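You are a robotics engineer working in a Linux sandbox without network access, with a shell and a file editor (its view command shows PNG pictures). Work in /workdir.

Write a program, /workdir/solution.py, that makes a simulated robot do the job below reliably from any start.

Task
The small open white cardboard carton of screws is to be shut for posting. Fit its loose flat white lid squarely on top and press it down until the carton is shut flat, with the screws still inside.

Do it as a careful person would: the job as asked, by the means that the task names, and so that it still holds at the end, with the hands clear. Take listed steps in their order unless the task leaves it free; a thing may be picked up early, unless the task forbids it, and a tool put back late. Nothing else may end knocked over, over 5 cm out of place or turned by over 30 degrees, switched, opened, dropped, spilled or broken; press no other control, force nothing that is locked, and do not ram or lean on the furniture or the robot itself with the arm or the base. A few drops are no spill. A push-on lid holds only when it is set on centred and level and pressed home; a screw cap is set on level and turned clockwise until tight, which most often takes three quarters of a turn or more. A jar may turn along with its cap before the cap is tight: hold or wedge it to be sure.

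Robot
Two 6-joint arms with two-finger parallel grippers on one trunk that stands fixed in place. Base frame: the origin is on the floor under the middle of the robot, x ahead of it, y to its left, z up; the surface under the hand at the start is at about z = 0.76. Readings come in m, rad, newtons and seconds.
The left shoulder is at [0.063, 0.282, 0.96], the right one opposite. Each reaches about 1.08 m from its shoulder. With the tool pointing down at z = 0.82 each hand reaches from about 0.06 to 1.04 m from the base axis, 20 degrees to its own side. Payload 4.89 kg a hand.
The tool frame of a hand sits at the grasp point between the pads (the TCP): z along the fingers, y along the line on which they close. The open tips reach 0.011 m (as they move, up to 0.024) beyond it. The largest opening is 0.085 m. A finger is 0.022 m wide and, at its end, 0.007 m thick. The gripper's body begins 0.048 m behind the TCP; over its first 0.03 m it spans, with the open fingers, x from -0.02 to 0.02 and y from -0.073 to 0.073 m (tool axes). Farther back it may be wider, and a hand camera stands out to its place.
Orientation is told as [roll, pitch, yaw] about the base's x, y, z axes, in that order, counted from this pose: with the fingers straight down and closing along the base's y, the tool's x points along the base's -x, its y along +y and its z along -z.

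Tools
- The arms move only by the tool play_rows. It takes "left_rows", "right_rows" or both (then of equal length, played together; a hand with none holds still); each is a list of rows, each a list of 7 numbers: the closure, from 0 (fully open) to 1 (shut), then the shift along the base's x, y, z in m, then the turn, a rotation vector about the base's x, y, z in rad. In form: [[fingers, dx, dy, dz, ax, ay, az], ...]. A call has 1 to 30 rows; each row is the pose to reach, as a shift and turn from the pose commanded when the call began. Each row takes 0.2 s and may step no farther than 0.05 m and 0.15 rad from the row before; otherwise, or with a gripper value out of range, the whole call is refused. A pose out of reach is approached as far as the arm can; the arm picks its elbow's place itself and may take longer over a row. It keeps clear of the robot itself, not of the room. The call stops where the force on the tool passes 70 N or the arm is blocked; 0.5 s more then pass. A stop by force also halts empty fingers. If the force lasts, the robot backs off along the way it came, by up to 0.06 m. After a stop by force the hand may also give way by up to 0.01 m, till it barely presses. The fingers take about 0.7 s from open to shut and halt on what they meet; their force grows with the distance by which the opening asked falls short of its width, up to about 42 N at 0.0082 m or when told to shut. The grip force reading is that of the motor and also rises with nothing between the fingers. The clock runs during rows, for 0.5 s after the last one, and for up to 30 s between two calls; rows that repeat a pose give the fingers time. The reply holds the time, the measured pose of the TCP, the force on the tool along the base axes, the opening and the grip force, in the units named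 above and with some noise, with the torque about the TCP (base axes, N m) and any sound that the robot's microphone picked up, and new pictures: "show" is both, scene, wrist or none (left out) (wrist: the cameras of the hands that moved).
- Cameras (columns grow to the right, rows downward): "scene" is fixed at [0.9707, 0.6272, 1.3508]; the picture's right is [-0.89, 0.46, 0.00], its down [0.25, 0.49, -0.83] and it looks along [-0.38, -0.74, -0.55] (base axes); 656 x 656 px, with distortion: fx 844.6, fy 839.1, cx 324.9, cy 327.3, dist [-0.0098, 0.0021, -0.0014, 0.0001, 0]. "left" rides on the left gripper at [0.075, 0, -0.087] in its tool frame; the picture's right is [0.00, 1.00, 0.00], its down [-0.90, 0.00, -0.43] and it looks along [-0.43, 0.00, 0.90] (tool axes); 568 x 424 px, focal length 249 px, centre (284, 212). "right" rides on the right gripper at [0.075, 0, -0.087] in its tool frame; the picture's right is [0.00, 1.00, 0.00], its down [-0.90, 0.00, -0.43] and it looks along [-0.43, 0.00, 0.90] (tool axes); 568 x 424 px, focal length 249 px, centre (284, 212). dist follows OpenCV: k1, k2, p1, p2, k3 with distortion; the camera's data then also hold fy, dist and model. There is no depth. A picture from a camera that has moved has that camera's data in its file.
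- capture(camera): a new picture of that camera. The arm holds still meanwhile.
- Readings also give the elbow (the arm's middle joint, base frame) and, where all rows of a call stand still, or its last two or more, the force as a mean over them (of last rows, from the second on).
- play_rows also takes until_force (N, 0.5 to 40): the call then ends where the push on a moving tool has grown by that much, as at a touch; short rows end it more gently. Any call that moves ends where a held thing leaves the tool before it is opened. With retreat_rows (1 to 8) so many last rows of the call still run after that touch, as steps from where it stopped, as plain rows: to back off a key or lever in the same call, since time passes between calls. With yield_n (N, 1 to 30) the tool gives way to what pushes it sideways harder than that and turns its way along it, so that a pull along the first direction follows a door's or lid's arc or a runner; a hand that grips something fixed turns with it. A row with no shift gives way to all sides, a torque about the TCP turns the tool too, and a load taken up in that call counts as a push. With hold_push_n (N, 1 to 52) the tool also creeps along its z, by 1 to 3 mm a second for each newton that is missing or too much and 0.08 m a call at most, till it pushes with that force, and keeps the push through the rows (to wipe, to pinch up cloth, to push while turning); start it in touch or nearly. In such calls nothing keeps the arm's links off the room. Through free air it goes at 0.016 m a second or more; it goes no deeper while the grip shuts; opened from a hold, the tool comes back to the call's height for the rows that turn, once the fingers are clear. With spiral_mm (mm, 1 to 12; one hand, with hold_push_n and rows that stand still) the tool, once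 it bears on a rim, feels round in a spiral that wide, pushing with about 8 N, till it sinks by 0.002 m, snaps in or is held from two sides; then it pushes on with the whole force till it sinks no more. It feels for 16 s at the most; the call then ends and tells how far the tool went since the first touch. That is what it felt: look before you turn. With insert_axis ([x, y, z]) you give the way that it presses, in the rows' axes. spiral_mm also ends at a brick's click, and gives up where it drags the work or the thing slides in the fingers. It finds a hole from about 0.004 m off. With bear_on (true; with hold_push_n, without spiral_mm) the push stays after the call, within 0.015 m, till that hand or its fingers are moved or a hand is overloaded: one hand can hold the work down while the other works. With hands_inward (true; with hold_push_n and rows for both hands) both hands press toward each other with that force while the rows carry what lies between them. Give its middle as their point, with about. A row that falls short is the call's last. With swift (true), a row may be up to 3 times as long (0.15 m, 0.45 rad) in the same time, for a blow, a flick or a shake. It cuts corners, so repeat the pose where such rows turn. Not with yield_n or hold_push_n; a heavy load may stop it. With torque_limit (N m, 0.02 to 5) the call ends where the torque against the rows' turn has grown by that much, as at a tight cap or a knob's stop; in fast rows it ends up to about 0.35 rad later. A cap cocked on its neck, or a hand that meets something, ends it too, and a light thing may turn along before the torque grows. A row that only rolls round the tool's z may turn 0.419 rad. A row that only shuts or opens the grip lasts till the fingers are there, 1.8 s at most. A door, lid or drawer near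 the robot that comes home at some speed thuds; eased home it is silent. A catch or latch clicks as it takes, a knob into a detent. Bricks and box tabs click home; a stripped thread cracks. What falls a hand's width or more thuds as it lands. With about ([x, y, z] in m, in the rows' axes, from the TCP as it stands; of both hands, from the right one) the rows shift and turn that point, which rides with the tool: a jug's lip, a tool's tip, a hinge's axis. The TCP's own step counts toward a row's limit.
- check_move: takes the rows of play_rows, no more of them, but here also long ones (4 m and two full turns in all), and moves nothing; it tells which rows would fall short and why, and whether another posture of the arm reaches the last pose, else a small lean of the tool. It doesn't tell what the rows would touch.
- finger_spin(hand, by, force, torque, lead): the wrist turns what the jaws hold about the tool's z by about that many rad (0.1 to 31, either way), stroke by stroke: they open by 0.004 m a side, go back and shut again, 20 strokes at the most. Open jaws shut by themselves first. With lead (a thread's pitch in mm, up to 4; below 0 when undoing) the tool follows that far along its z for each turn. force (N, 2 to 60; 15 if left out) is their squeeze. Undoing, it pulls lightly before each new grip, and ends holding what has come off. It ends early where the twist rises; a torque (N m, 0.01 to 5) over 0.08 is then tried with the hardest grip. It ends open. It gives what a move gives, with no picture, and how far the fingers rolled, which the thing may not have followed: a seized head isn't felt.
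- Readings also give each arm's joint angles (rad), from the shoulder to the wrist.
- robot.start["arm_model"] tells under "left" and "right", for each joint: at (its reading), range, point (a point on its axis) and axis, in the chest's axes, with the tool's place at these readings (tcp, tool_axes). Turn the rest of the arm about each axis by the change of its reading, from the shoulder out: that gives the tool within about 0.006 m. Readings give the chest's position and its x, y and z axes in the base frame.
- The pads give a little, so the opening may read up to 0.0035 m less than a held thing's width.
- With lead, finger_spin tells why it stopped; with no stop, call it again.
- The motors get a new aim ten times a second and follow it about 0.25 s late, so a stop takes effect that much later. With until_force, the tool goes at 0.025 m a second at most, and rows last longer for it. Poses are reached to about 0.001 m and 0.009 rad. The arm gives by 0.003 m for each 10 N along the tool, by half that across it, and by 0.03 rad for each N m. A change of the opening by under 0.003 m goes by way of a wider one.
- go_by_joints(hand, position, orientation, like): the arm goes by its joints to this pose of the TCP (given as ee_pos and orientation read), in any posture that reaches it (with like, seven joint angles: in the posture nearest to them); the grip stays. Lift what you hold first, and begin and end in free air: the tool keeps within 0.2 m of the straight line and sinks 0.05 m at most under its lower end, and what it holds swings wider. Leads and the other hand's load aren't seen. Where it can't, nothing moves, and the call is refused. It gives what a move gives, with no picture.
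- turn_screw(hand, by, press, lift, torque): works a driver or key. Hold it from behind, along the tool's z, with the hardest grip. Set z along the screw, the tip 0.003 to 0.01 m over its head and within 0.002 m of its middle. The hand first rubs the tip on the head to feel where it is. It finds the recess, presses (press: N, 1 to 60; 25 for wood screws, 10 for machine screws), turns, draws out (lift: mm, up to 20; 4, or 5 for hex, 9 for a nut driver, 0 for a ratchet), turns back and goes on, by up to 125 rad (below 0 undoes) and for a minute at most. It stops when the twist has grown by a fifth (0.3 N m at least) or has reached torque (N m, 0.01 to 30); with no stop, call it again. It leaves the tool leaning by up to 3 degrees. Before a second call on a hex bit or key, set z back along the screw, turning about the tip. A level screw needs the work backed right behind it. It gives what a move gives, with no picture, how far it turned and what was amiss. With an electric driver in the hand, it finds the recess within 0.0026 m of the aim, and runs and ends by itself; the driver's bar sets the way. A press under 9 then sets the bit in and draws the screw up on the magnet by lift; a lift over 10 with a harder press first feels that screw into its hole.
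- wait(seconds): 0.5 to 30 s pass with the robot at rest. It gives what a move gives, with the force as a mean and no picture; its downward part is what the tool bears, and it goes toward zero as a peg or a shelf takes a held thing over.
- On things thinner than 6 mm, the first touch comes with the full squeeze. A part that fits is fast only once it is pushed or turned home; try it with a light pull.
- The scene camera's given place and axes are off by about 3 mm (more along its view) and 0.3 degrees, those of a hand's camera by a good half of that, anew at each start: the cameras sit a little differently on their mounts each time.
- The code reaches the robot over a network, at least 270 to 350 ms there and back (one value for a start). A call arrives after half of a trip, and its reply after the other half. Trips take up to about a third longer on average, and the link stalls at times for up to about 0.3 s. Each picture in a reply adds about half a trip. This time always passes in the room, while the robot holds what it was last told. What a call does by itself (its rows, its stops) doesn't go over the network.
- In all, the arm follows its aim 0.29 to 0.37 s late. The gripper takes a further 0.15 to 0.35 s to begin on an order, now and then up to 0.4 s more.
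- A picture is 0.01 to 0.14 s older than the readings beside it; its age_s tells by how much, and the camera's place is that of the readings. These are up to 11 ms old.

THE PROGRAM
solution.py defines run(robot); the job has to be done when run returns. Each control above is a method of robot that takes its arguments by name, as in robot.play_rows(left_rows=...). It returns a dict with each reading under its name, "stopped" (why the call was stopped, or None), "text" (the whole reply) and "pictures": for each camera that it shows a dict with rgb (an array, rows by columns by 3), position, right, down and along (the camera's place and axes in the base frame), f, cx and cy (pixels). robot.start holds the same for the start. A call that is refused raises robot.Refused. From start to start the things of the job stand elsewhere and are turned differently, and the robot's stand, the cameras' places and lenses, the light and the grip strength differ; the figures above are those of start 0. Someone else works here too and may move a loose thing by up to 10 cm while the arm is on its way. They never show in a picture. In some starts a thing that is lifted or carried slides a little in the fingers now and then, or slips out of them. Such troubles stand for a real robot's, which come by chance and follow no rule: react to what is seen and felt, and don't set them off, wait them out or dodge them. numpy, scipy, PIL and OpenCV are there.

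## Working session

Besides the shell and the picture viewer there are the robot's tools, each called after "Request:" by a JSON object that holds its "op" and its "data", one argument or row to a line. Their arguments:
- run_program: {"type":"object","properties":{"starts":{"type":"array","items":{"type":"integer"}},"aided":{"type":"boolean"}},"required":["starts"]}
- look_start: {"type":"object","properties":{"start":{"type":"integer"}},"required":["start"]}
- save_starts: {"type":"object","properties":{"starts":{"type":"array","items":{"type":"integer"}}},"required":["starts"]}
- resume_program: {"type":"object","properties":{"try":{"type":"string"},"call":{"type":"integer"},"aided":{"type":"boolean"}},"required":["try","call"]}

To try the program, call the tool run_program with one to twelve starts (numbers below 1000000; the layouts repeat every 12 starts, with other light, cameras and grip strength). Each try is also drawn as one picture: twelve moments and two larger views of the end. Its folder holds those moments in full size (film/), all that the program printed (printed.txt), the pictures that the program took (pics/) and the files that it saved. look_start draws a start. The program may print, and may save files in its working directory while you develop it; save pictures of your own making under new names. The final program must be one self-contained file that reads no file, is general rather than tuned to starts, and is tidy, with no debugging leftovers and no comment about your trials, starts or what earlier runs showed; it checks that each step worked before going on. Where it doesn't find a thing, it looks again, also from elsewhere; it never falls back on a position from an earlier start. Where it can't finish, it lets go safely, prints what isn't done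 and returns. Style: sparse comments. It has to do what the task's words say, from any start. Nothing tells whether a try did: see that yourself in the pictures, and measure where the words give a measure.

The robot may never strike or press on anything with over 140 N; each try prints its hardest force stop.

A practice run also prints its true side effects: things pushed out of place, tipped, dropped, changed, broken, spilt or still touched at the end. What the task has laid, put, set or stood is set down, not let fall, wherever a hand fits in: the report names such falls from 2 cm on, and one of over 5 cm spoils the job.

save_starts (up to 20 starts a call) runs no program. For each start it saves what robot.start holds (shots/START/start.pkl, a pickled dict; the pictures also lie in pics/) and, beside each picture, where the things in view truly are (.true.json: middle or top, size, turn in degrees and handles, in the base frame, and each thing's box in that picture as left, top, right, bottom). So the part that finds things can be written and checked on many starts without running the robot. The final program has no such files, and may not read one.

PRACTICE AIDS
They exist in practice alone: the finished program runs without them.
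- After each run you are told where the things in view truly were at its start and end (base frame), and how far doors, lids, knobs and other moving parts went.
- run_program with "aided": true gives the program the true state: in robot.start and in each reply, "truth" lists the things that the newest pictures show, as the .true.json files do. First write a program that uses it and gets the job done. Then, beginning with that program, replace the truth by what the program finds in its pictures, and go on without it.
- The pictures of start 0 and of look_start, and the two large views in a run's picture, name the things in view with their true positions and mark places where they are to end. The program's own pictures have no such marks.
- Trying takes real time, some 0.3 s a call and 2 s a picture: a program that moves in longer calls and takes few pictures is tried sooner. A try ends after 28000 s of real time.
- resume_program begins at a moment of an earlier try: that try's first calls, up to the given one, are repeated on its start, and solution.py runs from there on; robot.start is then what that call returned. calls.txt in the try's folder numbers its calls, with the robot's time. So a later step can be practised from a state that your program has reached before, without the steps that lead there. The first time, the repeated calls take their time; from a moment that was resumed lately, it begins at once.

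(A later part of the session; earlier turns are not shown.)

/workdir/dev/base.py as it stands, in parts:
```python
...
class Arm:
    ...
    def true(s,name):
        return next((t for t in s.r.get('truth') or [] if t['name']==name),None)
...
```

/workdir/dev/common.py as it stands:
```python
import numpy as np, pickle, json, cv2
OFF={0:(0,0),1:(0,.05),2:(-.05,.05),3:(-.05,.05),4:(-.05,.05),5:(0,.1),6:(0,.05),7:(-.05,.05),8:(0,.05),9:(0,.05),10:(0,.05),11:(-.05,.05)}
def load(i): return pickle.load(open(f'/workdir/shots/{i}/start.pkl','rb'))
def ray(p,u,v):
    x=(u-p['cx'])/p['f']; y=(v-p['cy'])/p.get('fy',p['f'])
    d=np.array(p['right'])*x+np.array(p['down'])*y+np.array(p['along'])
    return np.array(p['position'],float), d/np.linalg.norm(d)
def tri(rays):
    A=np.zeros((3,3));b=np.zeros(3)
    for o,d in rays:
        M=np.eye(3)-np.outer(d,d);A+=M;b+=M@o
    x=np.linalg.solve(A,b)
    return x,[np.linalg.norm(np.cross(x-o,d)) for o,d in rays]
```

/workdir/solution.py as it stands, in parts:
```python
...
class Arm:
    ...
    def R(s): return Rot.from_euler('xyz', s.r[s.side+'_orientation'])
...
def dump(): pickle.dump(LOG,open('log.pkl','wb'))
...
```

View /tmp/a.png

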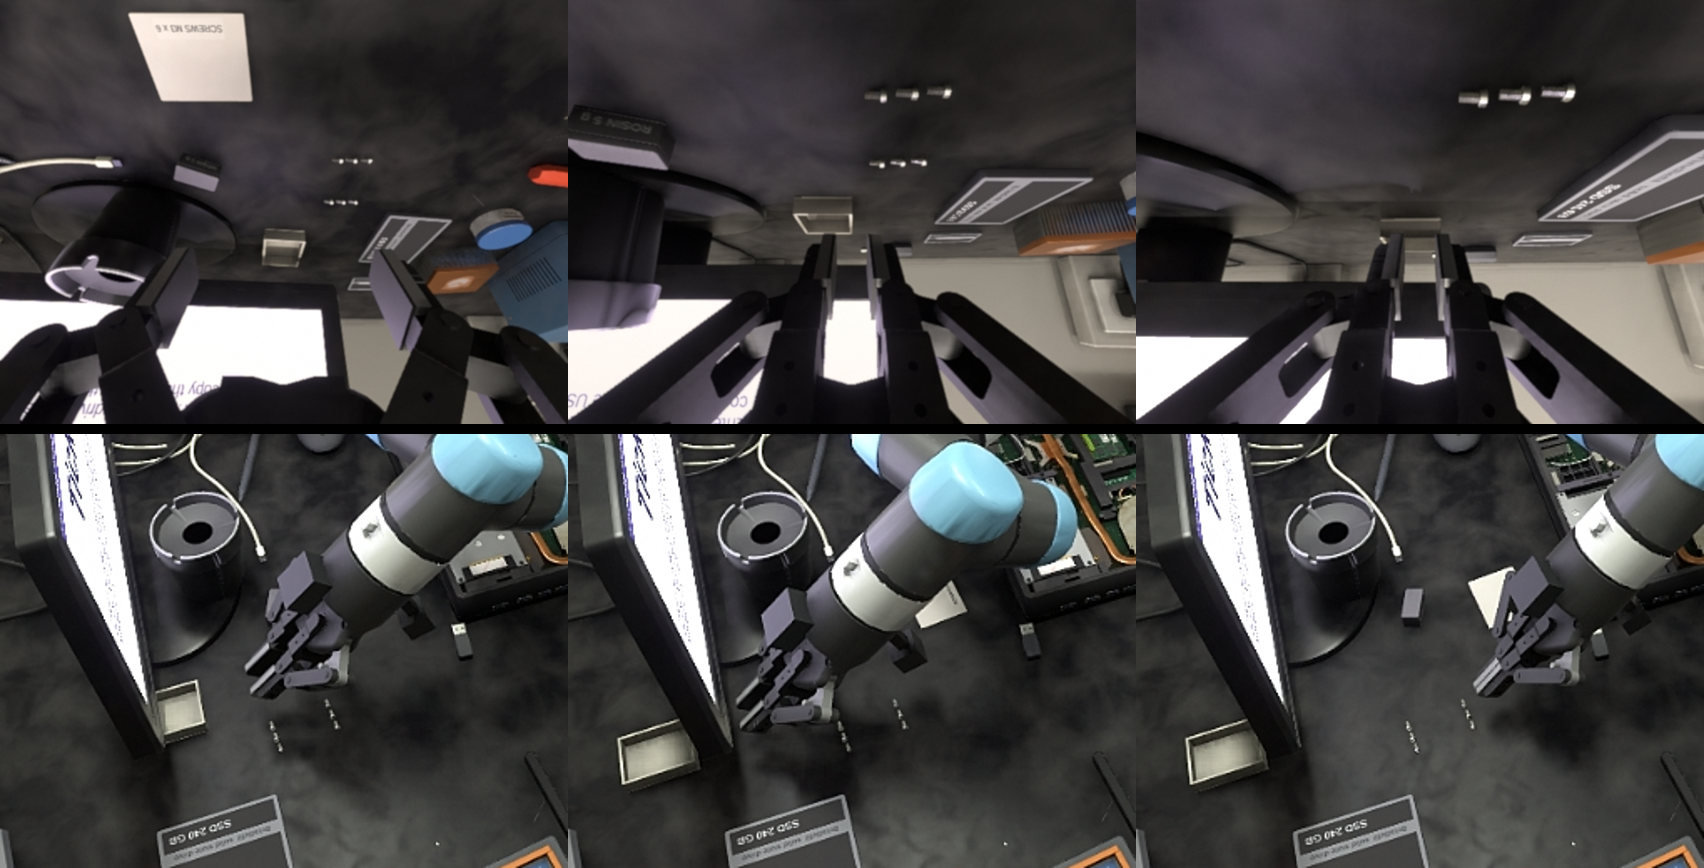

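```bash
cd /workdir/dev; cat > p1_vision.py <<'EOF'
"""Shut the small screw carton: fit its loose lid squarely on top and press it home."""
from dataclasses import dataclass, replace
from itertools import product

import cv2
import numpy as np
from scipy.spatial.transform import Rotation as Rot

TABLE = 0.76
LID = np.array([0.062, 0.048, 0.0024])
CARTON = np.array([0.060, 0.046, 0.016])
WALL = 0.002
OPEN = 0.085
UP = np.array([0.0, 0.0, 1.0])
TOOL_DOWN = Rot.from_euler("y", np.pi)


def lean(yaw, tilt=0.0):
    """Orientation of a hand that heads along yaw, its fingers tilted forward."""
    return Rot.from_euler("ZY", [yaw, -tilt])


def wrap(angle, period=2 * np.pi):
    return (angle + period / 2) % period - period / 2


def at_height(point, z):
    return np.array([point[0], point[1], z])


def apart(a, b):
    return float(np.hypot(a[0] - b[0], a[1] - b[1]))


def grid(xs, ys, zs=(0.0,)):
    return np.array(list(product(xs, ys, zs)), float)


def tip_length(width):
    """How far the fingertips reach beyond the TCP at this opening."""
    return float(np.interp(width, [0.0, 0.03, 0.048, 0.056, 0.062, 0.070, 0.085],
                           [0.0238, 0.0232, 0.0212, 0.0197, 0.0184, 0.0161, 0.0107]))


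# ---------------------------------------------------------------- seeing

@dataclass
class Thing:
    """The top face of the lid or the rim of the carton; its own x is the long side."""
    size: np.ndarray
    pos: np.ndarray
    rot: Rot
    support: float = 0.0
    seen: float = 0.0

    @property
    def yaw(self):
        x = self.rot.apply([1, 0, 0])
        return float(np.arctan2(x[1], x[0]))

    @property
    def tilt(self):
        return float(np.arccos(min(1.0, self.rot.apply(UP)[2])))

    @property
    def rise(self):
        return self.pos[2] - self.size[2] - TABLE

    def world(self, local):
        return self.pos + local @ self.rot.as_matrix().T

    def corners(self, margin=0.0):
        a, b = self.size[:2] / 2 + margin
        return self.world(grid((-a, a), (-b, b), (0, -self.size[2])))

    def gap(self, points):
        """Level distance of points from the outline, below zero inside it."""
        local = (points - self.pos) @ lean(self.yaw).as_matrix()
        return (np.abs(local[..., :2]) - self.size[:2] / 2).max(-1)


def outline(size, inset=0.0, count=16):
    """Points on the four sides of a rectangle, and their outward normals."""
    half = size[:2] / 2 - inset
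    points, normals = np.zeros((4, count, 3)), np.zeros((4, count, 3))
    for side, (axis, sign) in enumerate(product((0, 1), (1, -1))):
        points[side, :, axis] = sign * half[axis]
        points[side, :, 1 - axis] = np.linspace(-1, 1, count) * (half[1 - axis] - 0.003)
        normals[side, :, axis] = sign
    return points.reshape(-1, 3), normals.reshape(-1, 3)


class View:
    """A picture, sampled at points of the base frame."""

    def __init__(self, picture):
        self.picture = picture
        self.eye = np.array(picture["position"], float)
        self.axes = np.array([picture[k] for k in ("right", "down", "along")], float)
        self.rgb = np.asarray(picture["rgb"], np.float32)
        self.white = cv2.GaussianBlur(self.rgb.min(2), (0, 0), 0.6)
        self.clear = np.ones(self.white.shape, np.float32)

    def project(self, points):
        p = self.picture
        cam = (points - self.eye) @ self.axes.T
        depth = np.maximum(cam[..., 2], 1e-3)
        x, y = np.clip(cam[..., 0] / depth, -4, 4), np.clip(cam[..., 1] / depth, -4, 4)
        if p.get("dist") is not None:
            k1, k2, p1, p2, k3 = p["dist"]
            r = x * x + y * y
            radial = 1 + np.minimum(r, 2) * (k1 + np.minimum(r, 2) * (k2 + np.minimum(r, 2) * k3))
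            x, y = (x * radial + 2 * p1 * x * y + p2 * (r + 2 * x * x),
                    y * radial + 2 * p2 * x * y + p1 * (r + 2 * y * y))
        return np.stack([x * p["f"] + p["cx"], y * p.get("fy", p["f"]) + p["cy"]], -1) - 0.5

    def hide(self, points, margin=0):
        hull = cv2.convexHull(np.round(self.project(points)).astype(np.int32))
        cv2.fillConvexPoly(self.clear, hull, 0)
        cv2.polylines(self.clear, [hull], True, 0, 2 * margin + 1)

    def sample(self, points, image=None):
        """Values at a two-dimensional array of points, and which of them are in sight."""
        pixels = self.project(points).astype(np.float32)
        image = self.white if image is None else image
        values = cv2.remap(image, pixels, None, cv2.INTER_LINEAR, borderMode=cv2.BORDER_REPLICATE)
        return values, cv2.remap(self.clear, pixels, None, cv2.INTER_LINEAR) > 0.99

    def plan(self, centre, half, step=0.001):
        """The picture as seen from above on the level plane through centre."""
        x, y = np.meshgrid(*[np.arange(-round(half / step), round(half / step) + 1) * step] * 2)
        return self.sample(centre + np.stack([x, y, np.zeros_like(x)], -1))

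    def pixel(self, point):
        return np.linalg.norm(point - self.eye) / self.picture["f"]

    def rectangles(self, size, centre, half, count):
        """The best matches of a bright outline of this size, level at centre's height."""
        image, sight = self.plan(centre, half)
        image = np.log(cv2.GaussianBlur(image, (0, 0), 0.7) + 15)
        image[~sight] = np.nan
        middle = len(image) // 2
        reach = int(middle * 1.2)
        hits = []
        for degrees in range(0, 90, 5):
            warp = cv2.getRotationMatrix2D((middle, middle), degrees, 1)
            warp[:, 2] += reach - middle
            turned = cv2.warpAffine(image, warp, (2 * reach + 1,) * 2, borderValue=np.nan)
            scores = np.zeros((2,) + turned.shape, np.float32)
            for axis, sign in product((0, 1), (1, -1)):
                step = np.roll(turned, sign, axis) - np.roll(turned, -2 * sign, axis)
                edge = np.clip(step / 0.4, -0.2, 1)
                cv2.patchNaNs(edge, 0.3)
                edge = cv2.dilate(edge, np.ones((1, 3) if axis else (3, 1)))
                for quarter in (0, 1):
                    across, along = np.round(size[:2] * 1000).astype(int)[::1 if axis != quarter else -1]
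                    line = cv2.blur(edge, (1, along - 3) if axis else (along - 3, 1))
                    scores[quarter] += np.roll(line, -sign * (across // 2), axis) / 4
            for quarter, _ in product((0, 1), range(count)):
                _, score, _, peak = cv2.minMaxLoc(scores[quarter])
                cv2.circle(scores[quarter], peak, 20, 0, -1)
                yaw = np.radians(degrees)
                shift = lean(yaw).apply([peak[0] - reach, peak[1] - reach, 0]) / 1000
                hits.append((score, centre + shift, yaw + quarter * np.pi / 2))
        found = []
        for score, pos, yaw in sorted(hits, key=lambda hit: -hit[0]):
            if score > 0.5 and all(apart(pos, t.pos) > 0.012 or abs(wrap(yaw - t.yaw, np.pi)) > 1
                                   for t in found):
                found.append(Thing(size, pos, lean(yaw), score))
                if len(found) == count:
                    break
        return found

    def edges(self, thing, points, normals, span):
        """Offsets along the normals to the first clear step from light to dark."""
        offsets = np.linspace(-span, span, 61)
        values, sight = self.sample(thing.world(points[:, None] + offsets[:, None] * normals[:, None]))
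        width = max(1.0, 0.4 * self.pixel(thing.pos) / (span / 30))
        values = cv2.GaussianBlur(values, (0, 1), width, borderType=cv2.BORDER_REPLICATE)
        fall = -np.gradient(values, axis=1) * self.pixel(thing.pos) / (span / 30)
        inner = fall[:, 1:-1]
        peaks = ((inner >= fall[:, :-2]) & (inner > fall[:, 2:]) & (inner > 5)
                 & (inner > 0.55 * inner.max(1, keepdims=True)))
        rows, first = np.arange(len(points)), peaks.argmax(1) + 1
        a, b, c = (fall[rows, first + k] for k in (-1, 0, 1))
        fine = 0.5 * (a - c) / np.minimum(a - 2 * b + c, -1e-6)
        visible = sight[:, 20:41].all(1)
        return offsets[first] + fine.clip(-1, 1) * span / 30, peaks.any(1) & visible, visible

    def fit(self, thing, height=False, tilt=False, spans=(0.005, 0.003, 0.002)):
        """Lay the thing's outline on the edges in the picture; its height and tilt may be free."""
        points, normals = outline(thing.size)
        outer = len(points)
        pixel = self.pixel(thing.pos)
        if thing.size is CARTON and pixel < 0.0009:
            inner_points, inner_normals = outline(CARTON, WALL)
            points, normals = np.vstack([points, inner_points]), np.vstack([normals, -inner_normals])
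        free = np.array([1, 1, height, 30 * tilt, 30 * tilt, 30, not height or len(points) > outer], float)
        for span in spans:
            span = max(span, 2.5 * pixel)
            offsets, found, visible = self.edges(thing, points, normals, span)
            rays = points - thing.rot.inv().apply(self.eye - thing.pos)
            pull = normals - UP * ((normals * rays).sum(1) / rays[:, 2])[:, None]
            slopes = np.hstack([pull, np.cross(points, pull), np.ones((len(points), 1))]) * free
            weights = found * 1.0
            for scale in np.geomspace(span / 2, 0.4 * pixel, 6):
                change = np.linalg.solve((slopes.T * weights) @ slopes + np.diag([0.02] * 6 + [2.0]),
                                         slopes.T @ (weights * offsets))
                misses = offsets - slopes @ change
                weights = found / (1 + (misses / scale) ** 2) ** 2
            change *= free
            thing = replace(thing, pos=thing.world(change[:3]), rot=thing.rot * Rot.from_rotvec(change[3:6]))
        on_edge = found & (np.abs(misses) + max(0.0, abs(change[6]) - 0.6 * pixel) < 0.0002 + 0.6 * pixel)
        return replace(thing, support=on_edge[:outer].sum() / max(1, visible[:outer].sum()),
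                       seen=visible[:outer].mean())

    def tones(self, thing):
        """Brightness of the border, how much darker it gets just inside, and the ground around."""
        def ring(inset):
            values, sight = self.sample(thing.world(outline(thing.size, inset)[0])[None])
            return np.where(sight, values, np.nan)[0]
        border = np.fmax(ring(0.001), ring(0.0018))
        inside = np.fmin(ring(0.004), ring(0.006))
        return (np.nanmedian(border), np.nanpercentile(inside / (border + 1), 35),
                np.nanpercentile(ring(-0.008), 35))
EOF
cat > t1.py <<'EOF'
import sys,time,warnings; warnings.simplefilter('ignore')
from common import *
from p1_vision import *
def truth(i):
    d=json.load(open(f'/workdir/shots/{i}/pics/000_scene.true.json'))['things']
    c=[t for t in d if t['name']=='small screw carton'][0]
    return np.array(c['centre']),c['yaw'],np.array([.84,-.13])+OFF[i%12]
if __name__=='__main__':
  for i in range(20):
    s=load(i); c,cy,l=truth(i); v=View(s['pictures']['scene']); t0=time.time(); out=[]
    for size,tp,ty in ((LID,l,-90),(CARTON,c,cy)):
        for k,seed in enumerate(v.rectangles(size,np.array([.85,0,TABLE+size[2]]),.35,8)):
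            t=v.fit(seed); a=v.tones(t); ok=apart(t.pos,tp)<.015
            other=apart(t.pos,c if size is LID else l)<.04
            if ok or (t.support>.6 and not other): out.append(f"{'L' if size is LID else 'C'}{k}{'*' if ok else '?'} {seed.support:.2f} s{t.support:.2f} {a[0]:.0f}/{a[1]:.2f}/{a[2]:.0f} "+(f"e{apart(t.pos,tp)*1000:.0f},{wrap(np.degrees(t.yaw)-ty,180):.0f}" if ok else str(t.pos[:2].round(2))))
    print(i,f'{time.time()-t0:.1f}s',' | '.join(out))
EOF
python3 t1.py
```

```text
0 0.8s L0* 1.00 s1.00 228/0.99/42 e9,-0 | C1* 1.00 s1.00 195/0.36/36 e7,0
1 0.8s L0* 1.00 s0.94 214/0.98/36 e7,0 | L4? 0.76 s0.67 122/0.60/36 [1.02 0.15] | L5? 0.74 s0.64 67/0.56/46 [0.83 0.3 ] | C2* 0.81 s0.39 133/0.67/30 e13,1 | C4? 0.76 s0.61 122/0.57/36 [1.02 0.13] | C5* 0.75 s0.77 78/0.93/35 e10,1 | C7? 0.72 s0.61 63/0.53/41 [0.83 0.32]
2 0.7s L0* 1.00 s1.00 252/1.00/57 e2,-0 | C1* 1.00 s1.00 217/0.62/57 e3,0 | C3? 0.74 s0.62 90/0.92/27 [ 0.55 -0.19]
3 0.8s L0* 1.00 s1.00 214/1.01/54 e6,-0 | L2? 0.75 s0.67 140/1.24/57 [ 0.55 -0.31] | L4? 0.72 s0.73 114/0.93/22 [ 0.54 -0.18] | C1* 1.00 s1.00 170/0.51/34 e7,0 | C2? 0.75 s0.78 160/1.08/56 [ 0.56 -0.31] | C4? 0.71 s0.70 93/0.88/25 [ 0.55 -0.2 ]
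4 0.7s L0* 1.00 s1.00 144/1.03/31 e8,0 | C1* 1.00 s1.00 119/0.33/31 e8,-0
5 0.7s L0* 1.00 s1.00 233/1.04/51 e2,-0 | L2? 0.75 s0.77 155/0.49/54 [1.02 0.17] | L3? 0.73 s0.67 147/1.25/63 [ 0.6  -0.31] | L7? 0.66 s0.67 139/0.51/40 [1.05 0.17] | C1* 1.00 s1.00 190/0.40/53 e2,-1 | C2? 0.75 s0.75 155/0.48/53 [1.02 0.18] | C3? 0.75 s0.67 166/1.15/64 [ 0.61 -0.29] | C5? 0.71 s0.70 120/0.85/43 [0.92 0.18] | C7? 0.66 s0.67 137/0.48/36 [1.05 0.18]
6 0.8s L0* 1.00 s1.00 218/1.01/53 e2,-0 | L3? 0.74 s0.61 72/0.86/28 [ 0.58 -0.19] | L6? 0.71 s0.67 120/0.96/41 [ 0.54 -0.2 ] | C1* 1.00 s0.98 185/0.63/42 e2,0 | C3? 0.74 s0.77 177/1.06/61 [ 0.6  -0.31] | C5? 0.73 s0.66 74/0.84/27 [ 0.59 -0.19] | C6? 0.71 s0.67 128/0.95/39 [ 0.56 -0.2 ]
7 0.7s L0* 1.00 s1.00 193/1.00/37 e4,0 | L6? 0.69 s0.76 125/0.41/45 [0.97 0.12] | C1* 1.00 s1.00 164/0.30/30 e3,-0 | C2* 0.76 s0.47 135/0.83/33 e13,90 | C6? 0.70 s0.63 125/0.41/45 [0.97 0.14]
8 0.7s L0* 1.00 s1.00 245/0.99/59 e5,-0 | L2? 0.78 s0.61 97/0.90/26 [ 0.58 -0.22] | C1* 1.00 s1.00 222/0.35/35 e4,0
9 0.7s L0* 1.00 s1.00 190/0.99/30 e4,0 | L6? 0.73 s0.70 160/1.01/65 [ 0.59 -0.29] | L7? 0.70 s0.73 50/0.61/32 [0.82 0.28] | C1* 1.00 s1.00 150/0.54/24 e4,0 | C2? 0.86 s0.64 136/0.59/13 [ 0.65 -0.19] | C5? 0.74 s0.61 53/0.45/13 [ 0.71 -0.2 ] | C6? 0.73 s0.73 168/0.99/65 [ 0.6 -0.3]
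10 0.7s L0* 1.00 s1.00 218/1.04/50 e8,-0 | L3? 0.76 s0.80 134/0.44/52 [1.05 0.12] | L4? 0.75 s0.77 151/0.44/67 [1.01 0.13] | L6? 0.72 s0.72 123/0.49/47 [1.06 0.12] | C3? 0.76 s0.80 133/0.44/49 [1.05 0.13] | C4? 0.75 s0.77 151/0.44/67 [1.01 0.13] | C6? 0.74 s0.73 157/1.18/54 [ 0.6  -0.32]
11 0.7s L0* 1.00 s0.97 215/1.06/47 e5,-0 | L3? 0.76 s0.75 133/0.51/50 [0.96 0.12] | C1* 1.00 s1.00 163/0.49/23 e6,0 | C3? 0.75 s0.75 137/0.48/51 [0.96 0.13] | C7? 0.68 s0.73 49/1.03/32 [0.98 0.05]
12 0.8s L0* 1.00 s1.00 210/1.04/54 e6,0 | L2? 0.74 s0.69 173/0.98/36 [ 0.59 -0.23] | L4? 0.72 s0.61 90/0.69/25 [ 0.71 -0.26] | L5? 0.70 s0.75 58/0.54/37 [0.82 0.21] | L7? 0.68 s0.73 112/0.97/76 [ 0.59 -0.25] | C1* 0.97 s1.00 153/0.62/26 e7,-1 | C2? 0.76 s0.67 181/0.93/33 [ 0.6  -0.24] | C5? 0.70 s0.75 59/0.54/36 [0.83 0.19] | C6? 0.68 s0.75 56/0.46/31 [0.83 0.24] | C7? 0.67 s0.70 115/0.94/65 [ 0.6  -0.25]
13 0.8s L0* 1.00 s1.00 214/1.01/47 e2,-0 | L3? 0.76 s0.78 133/0.43/62 [1.05 0.12] | L5? 0.75 s0.77 149/0.42/60 [1.02 0.13] | L6? 0.75 s0.62 84/0.98/28 [ 0.58 -0.2 ] | C1* 0.87 s0.75 174/0.70/30 e1,-0 | C3? 0.76 s0.78 132/0.43/62 [1.06 0.12] | C4? 0.75 s0.62 86/0.90/26 [ 0.6  -0.19] | C5? 0.75 s0.78 150/0.42/60 [1.02 0.13]
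14 0.8s L0* 1.00 s1.00 247/1.00/64 e8,-0 | L2? 0.75 s0.61 196/0.88/38 [ 0.54 -0.17] | L4? 0.73 s0.72 187/1.13/80 [ 0.55 -0.3 ] | L5? 0.68 s0.64 123/1.13/80 [ 0.55 -0.12] | L6? 0.67 s0.62 76/0.78/34 [0.77 0.26] | L7? 0.66 s0.62 92/0.64/33 [ 0.66 -0.2 ] | C1* 1.00 s1.00 193/0.52/42 e10,0 | C3? 0.73 s0.75 211/1.03/80 [ 0.56 -0.3 ] | C5? 0.69 s0.64 125/1.05/82 [ 0.55 -0.13] | C6? 0.67 s0.61 76/0.77/32 [0.77 0.25]
15 0.8s L0* 1.00 s1.00 230/1.02/55 e1,0 | L5? 0.73 s0.61 83/0.85/41 [0.79 0.3 ] | C1* 1.00 s1.00 197/0.60/46 e1,0 | C4? 0.73 s0.62 87/0.79/42 [0.79 0.3 ] | C5? 0.73 s0.73 182/1.10/66 [ 0.56 -0.32] | C6? 0.73 s0.62 90/0.95/47 [0.79 0.24]
16 0.8s L0* 1.00 s1.00 216/1.02/40 e5,-0 | C1* 1.00 s1.00 176/0.43/31 e4,-1
17 0.8s L0* 1.00 s1.00 227/1.04/54 e5,-0 | L2? 0.76 s0.64 166/0.96/46 [ 0.59 -0.13] | L3? 0.73 s0.72 173/1.15/75 [ 0.6  -0.26] | L6? 0.67 s0.69 108/0.95/69 [ 0.59 -0.15] | C1* 0.97 s1.00 156/0.81/29 e6,-1 | C3? 0.73 s0.72 193/1.05/76 [ 0.61 -0.26] | C7? 0.67 s0.67 103/1.08/74 [ 0.6  -0.09]
18 0.8s L0* 1.00 s1.00 227/1.00/56 e3,0 | L2? 0.78 s0.62 88/0.89/24 [ 0.71 -0.21] | L3? 0.73 s0.69 147/0.85/23 [ 0.71 -0.18] | L5? 0.70 s0.62 119/0.95/27 [ 0.59 -0.19] | L6? 0.69 s0.77 136/0.93/24 [ 0.59 -0.18] | C1* 1.00 s1.00 182/0.51/32 e2,0 | C2? 0.75 s0.64 89/0.91/23 [ 0.72 -0.21] | C3? 0.74 s0.69 157/0.77/23 [ 0.72 -0.18] | C6? 0.70 s0.78 144/0.86/24 [ 0.6  -0.18] | C7? 0.70 s0.64 123/0.88/24 [ 0.6 -0.2]
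19 0.8s L0* 1.00 s1.00 241/1.02/53 e6,0 | L2? 0.78 s0.66 92/1.01/30 [ 0.54 -0.21] | L4? 0.74 s0.96 169/0.42/67 [0.97 0.13] | L7? 0.72 s0.66 86/0.84/35 [0.79 0.31] | C1* 1.00 s1.00 214/0.30/54 e6,-0 | C3? 0.74 s0.98 169/0.42/67 [0.97 0.13] | C5* 0.73 s0.77 188/0.85/57 e12,90 | C6? 0.73 s0.77 198/1.09/72 [ 0.56 -0.32] | C7? 0.72 s0.66 87/0.75/31 [0.79 0.31]
```

```bash
cd /workdir/dev; cat > p2_hand.py <<'EOF'


# ---------------------------------------------------------------- moving

class Hand:
    """One arm with its gripper and camera."""

    def __init__(self, robot, side):
        self.robot, self.side, self.reply = robot, side, robot.start
        self.sign = 1 if side == "left" else -1
        self.aim, self.aim_rot = self.pos, self.rot
        self.opening = OPEN
        self.heard = ""
        model = robot.start["arm_model"][side]
        self.shoulder = np.add(model["point"][0], robot.start["chest position"])
        self.mount = np.zeros(6)
        self.calibrated = False

    def reading(self, name):
        return np.array(self.reply[f"{self.side}_{name}"], float)

    @property
    def pos(self):
        return self.reading("ee_pos")

    @property
    def rot(self):
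        return Rot.from_euler("xyz", self.reading("orientation"))

    def slack(self, pos, rot=lean(0)):
        """How much farther the arm could stretch at these places of the TCP."""
        axis = rot.apply(-UP)
        wrist = pos - 0.242 * axis - self.shoulder
        radius = np.hypot(wrist[..., 0], wrist[..., 1])
        plane = np.arctan2(wrist[..., 1], wrist[..., 0]) + self.sign * np.arcsin(np.minimum(0.134 / radius, 1))
        pitch = np.arctan2(axis[0] * np.cos(plane) + axis[1] * np.sin(plane), -axis[2])
        out = np.sqrt(np.maximum(radius ** 2 - 0.134 ** 2, 0)) - 0.1 * np.cos(pitch)
        return 0.817 - np.hypot(out, wrist[..., 2] - 0.1 * np.sin(pitch))

    def play(self, poses, **options):
        """Run through the poses in one call; False if it was stopped."""
        closure = float(np.clip(1 - self.opening / OPEN, 0, 1))
        rows = [[closure, *(pos - self.aim).tolist(), *(rot * self.aim_rot.inv()).as_rotvec().tolist()]
                for pos, rot in poses]
        self.reply = self.robot.play_rows(**{f"{self.side}_rows": rows}, **options)
        self.heard += str(self.reply.get("heard") or "")
        stopped = self.reply["stopped"]
        self.aim, self.aim_rot = (self.pos, self.rot) if stopped else poses[-1]
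        return not stopped

    def move(self, path, rot=None, step=0.04, guard=None):
        """Go to a place, or along several, while turning to rot; False if stopped."""
        path = np.vstack([self.aim, path])
        lengths = np.r_[0, np.cumsum(np.linalg.norm(np.diff(path, axis=0), axis=1) + 1e-9)]
        first = self.aim_rot.as_euler("ZYX")
        turn = (self.aim_rot if rot is None else rot).as_euler("ZYX") - first
        count = int(np.ceil(max(lengths[-1] / step, np.linalg.norm(turn) / 0.14)))
        poses = [(np.array([np.interp(share * lengths[-1], lengths, path[:, k]) for k in range(3)]),
                  Rot.from_euler("ZYX", first + share * turn)) for share in np.arange(1, count + 1) / count]
        options = {"until_force": guard} if guard else {}
        poses += [] if guard else poses[-1:]
        return all(self.play(poses[k:k + 22], **options) for k in range(0, len(poses), 22))

    def settle(self, pos, rot):
        """Go to a pose and take out what the joints' play leaves over."""
        moved = self.move(pos, rot, step=0.01)
        for _ in range(3):
            miss, twist = pos - self.pos, rot * self.rot.inv()
            if not moved or (np.abs(miss).max() < 0.0004 and twist.magnitude() < 0.004):
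                break
            moved = self.move(self.aim + miss, twist * self.aim_rot)
        return moved

    def touch(self, depth, force=3.0, step=0.002):
        """Sink by up to depth; True if something was met."""
        self.move(self.aim - depth * UP, step=step, guard=force)
        return "force" in (self.reply["stopped"] or "")

    def grip(self, opening):
        self.opening = opening
        return self.play([(self.aim, self.aim_rot)])

    def look(self):
        """A new picture, with the camera's mount corrected and the gripper masked."""
        picture = dict(self.robot.capture(camera=self.side)["pictures"][self.side])
        tool = self.rot * TOOL_DOWN
        picture["position"] = picture["position"] + tool.apply(self.mount[:3])
        for name in ("right", "down", "along"):
            picture[name] = Rot.from_rotvec(tool.apply(self.mount[3:])).apply(np.array(picture[name]))
        view = View(picture)
        width = float(self.reading("width"))
        half, tip = width / 2, tip_length(width)
        pad = grid((-0.0112, 0.0112), (half, half + 0.008), (tip, tip - 0.038))
        back = grid((-0.011, 0.011), (half + 0.006, half + 0.016), (tip - 0.006, tip - 0.04))
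        links = np.vstack([grid((-0.02, 0.02), (half + 0.002, half + 0.033), (tip - 0.038,)),
                           grid((-0.02, 0.02), (0.006, 0.075), (-0.085,))])
        for part, sign in product((pad, back, links), (1, -1)):
            view.hide(self.pos + tool.apply(part * [1, sign, 1]), 3 if self.calibrated else 7)
        view.hide(self.pos + tool.apply(grid((-0.03, 0.03), (-0.035, 0.035), (-0.052, -0.085))), 3)
        return view
EOF
cat > dbg.py <<'EOF'


import pickle as _pk
_LOOKS=[]; _OUT=[]
def note(*a):
    _OUT.append(' '.join(str(np.round(x,4)) if isinstance(x,(np.ndarray,float)) else str(x) for x in a)); open('out.txt','w').write('\n'.join(_OUT)+'\n')
class _Spy:
    def __init__(s,r): s._r=r; s.start=r.start; s.Refused=r.Refused; s.last=r.start; s.n=0; s.truth=r.start.get('truth')
    def __getattr__(s,name):
        f=getattr(s._r,name)
        def call(**kw):
            r=f(**kw); s.n+=1
            if r.get('truth'): s.truth=r['truth']
            if name=='capture':
                _LOOKS.append(dict(call=s.n,camera=kw['camera'],pic=r['pictures'][kw['camera']],truth=r.get('truth'),reply={k:v for k,v in s.last.items() if k not in('pictures','truth','text')},keys=list(r)))
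                _pk.dump(_LOOKS[-1],open('look%03d.pkl'%(len(_LOOKS)-1),'wb'))
            else:
                s.last=r
            return r
        return call
EOF
cat p1_vision.py p2_hand.py dbg.py > ../solution.py; cat >> ../solution.py <<'EOF'
def run(robot):
    robot=_Spy(robot); L,R=Hand(robot,'left'),Hand(robot,'right')
    c=np.array([t for t in robot.truth if t['name']=='small screw carton'][0]['centre'])
    v=View(robot.start['pictures']['scene']); l=v.fit(v.rectangles(LID,np.array([.85,0,.7624]),.35,1)[0]).pos
    L.move([0.5,0.42,1.05])
    for dx,dy,z,yaw in ((-0.02,0.02,0.98,0),(-0.06,0.11,0.90,0),(0,0,0.89,0.9),(0,0,0.89,-0.9),(0,0,0.84,-1.57)):
        R.move([l[0]+dx,l[1]+dy,z],lean(yaw)); R.look()
    R.move([l[0],l[1],0.9])
    R.move([0.84,0.02,0.92],lean(0,0.4)); R.look()
    for s in np.linspace(0,1.5,16):
        p=np.array([c[0]-0.14*s,c[1],0.87]); rot=lean(0,0.44*min(s,1))
        if R.slack(p,rot)>0.03: break
    R.move(p,rot); R.look()
EOF
```

```text
(no output)
```

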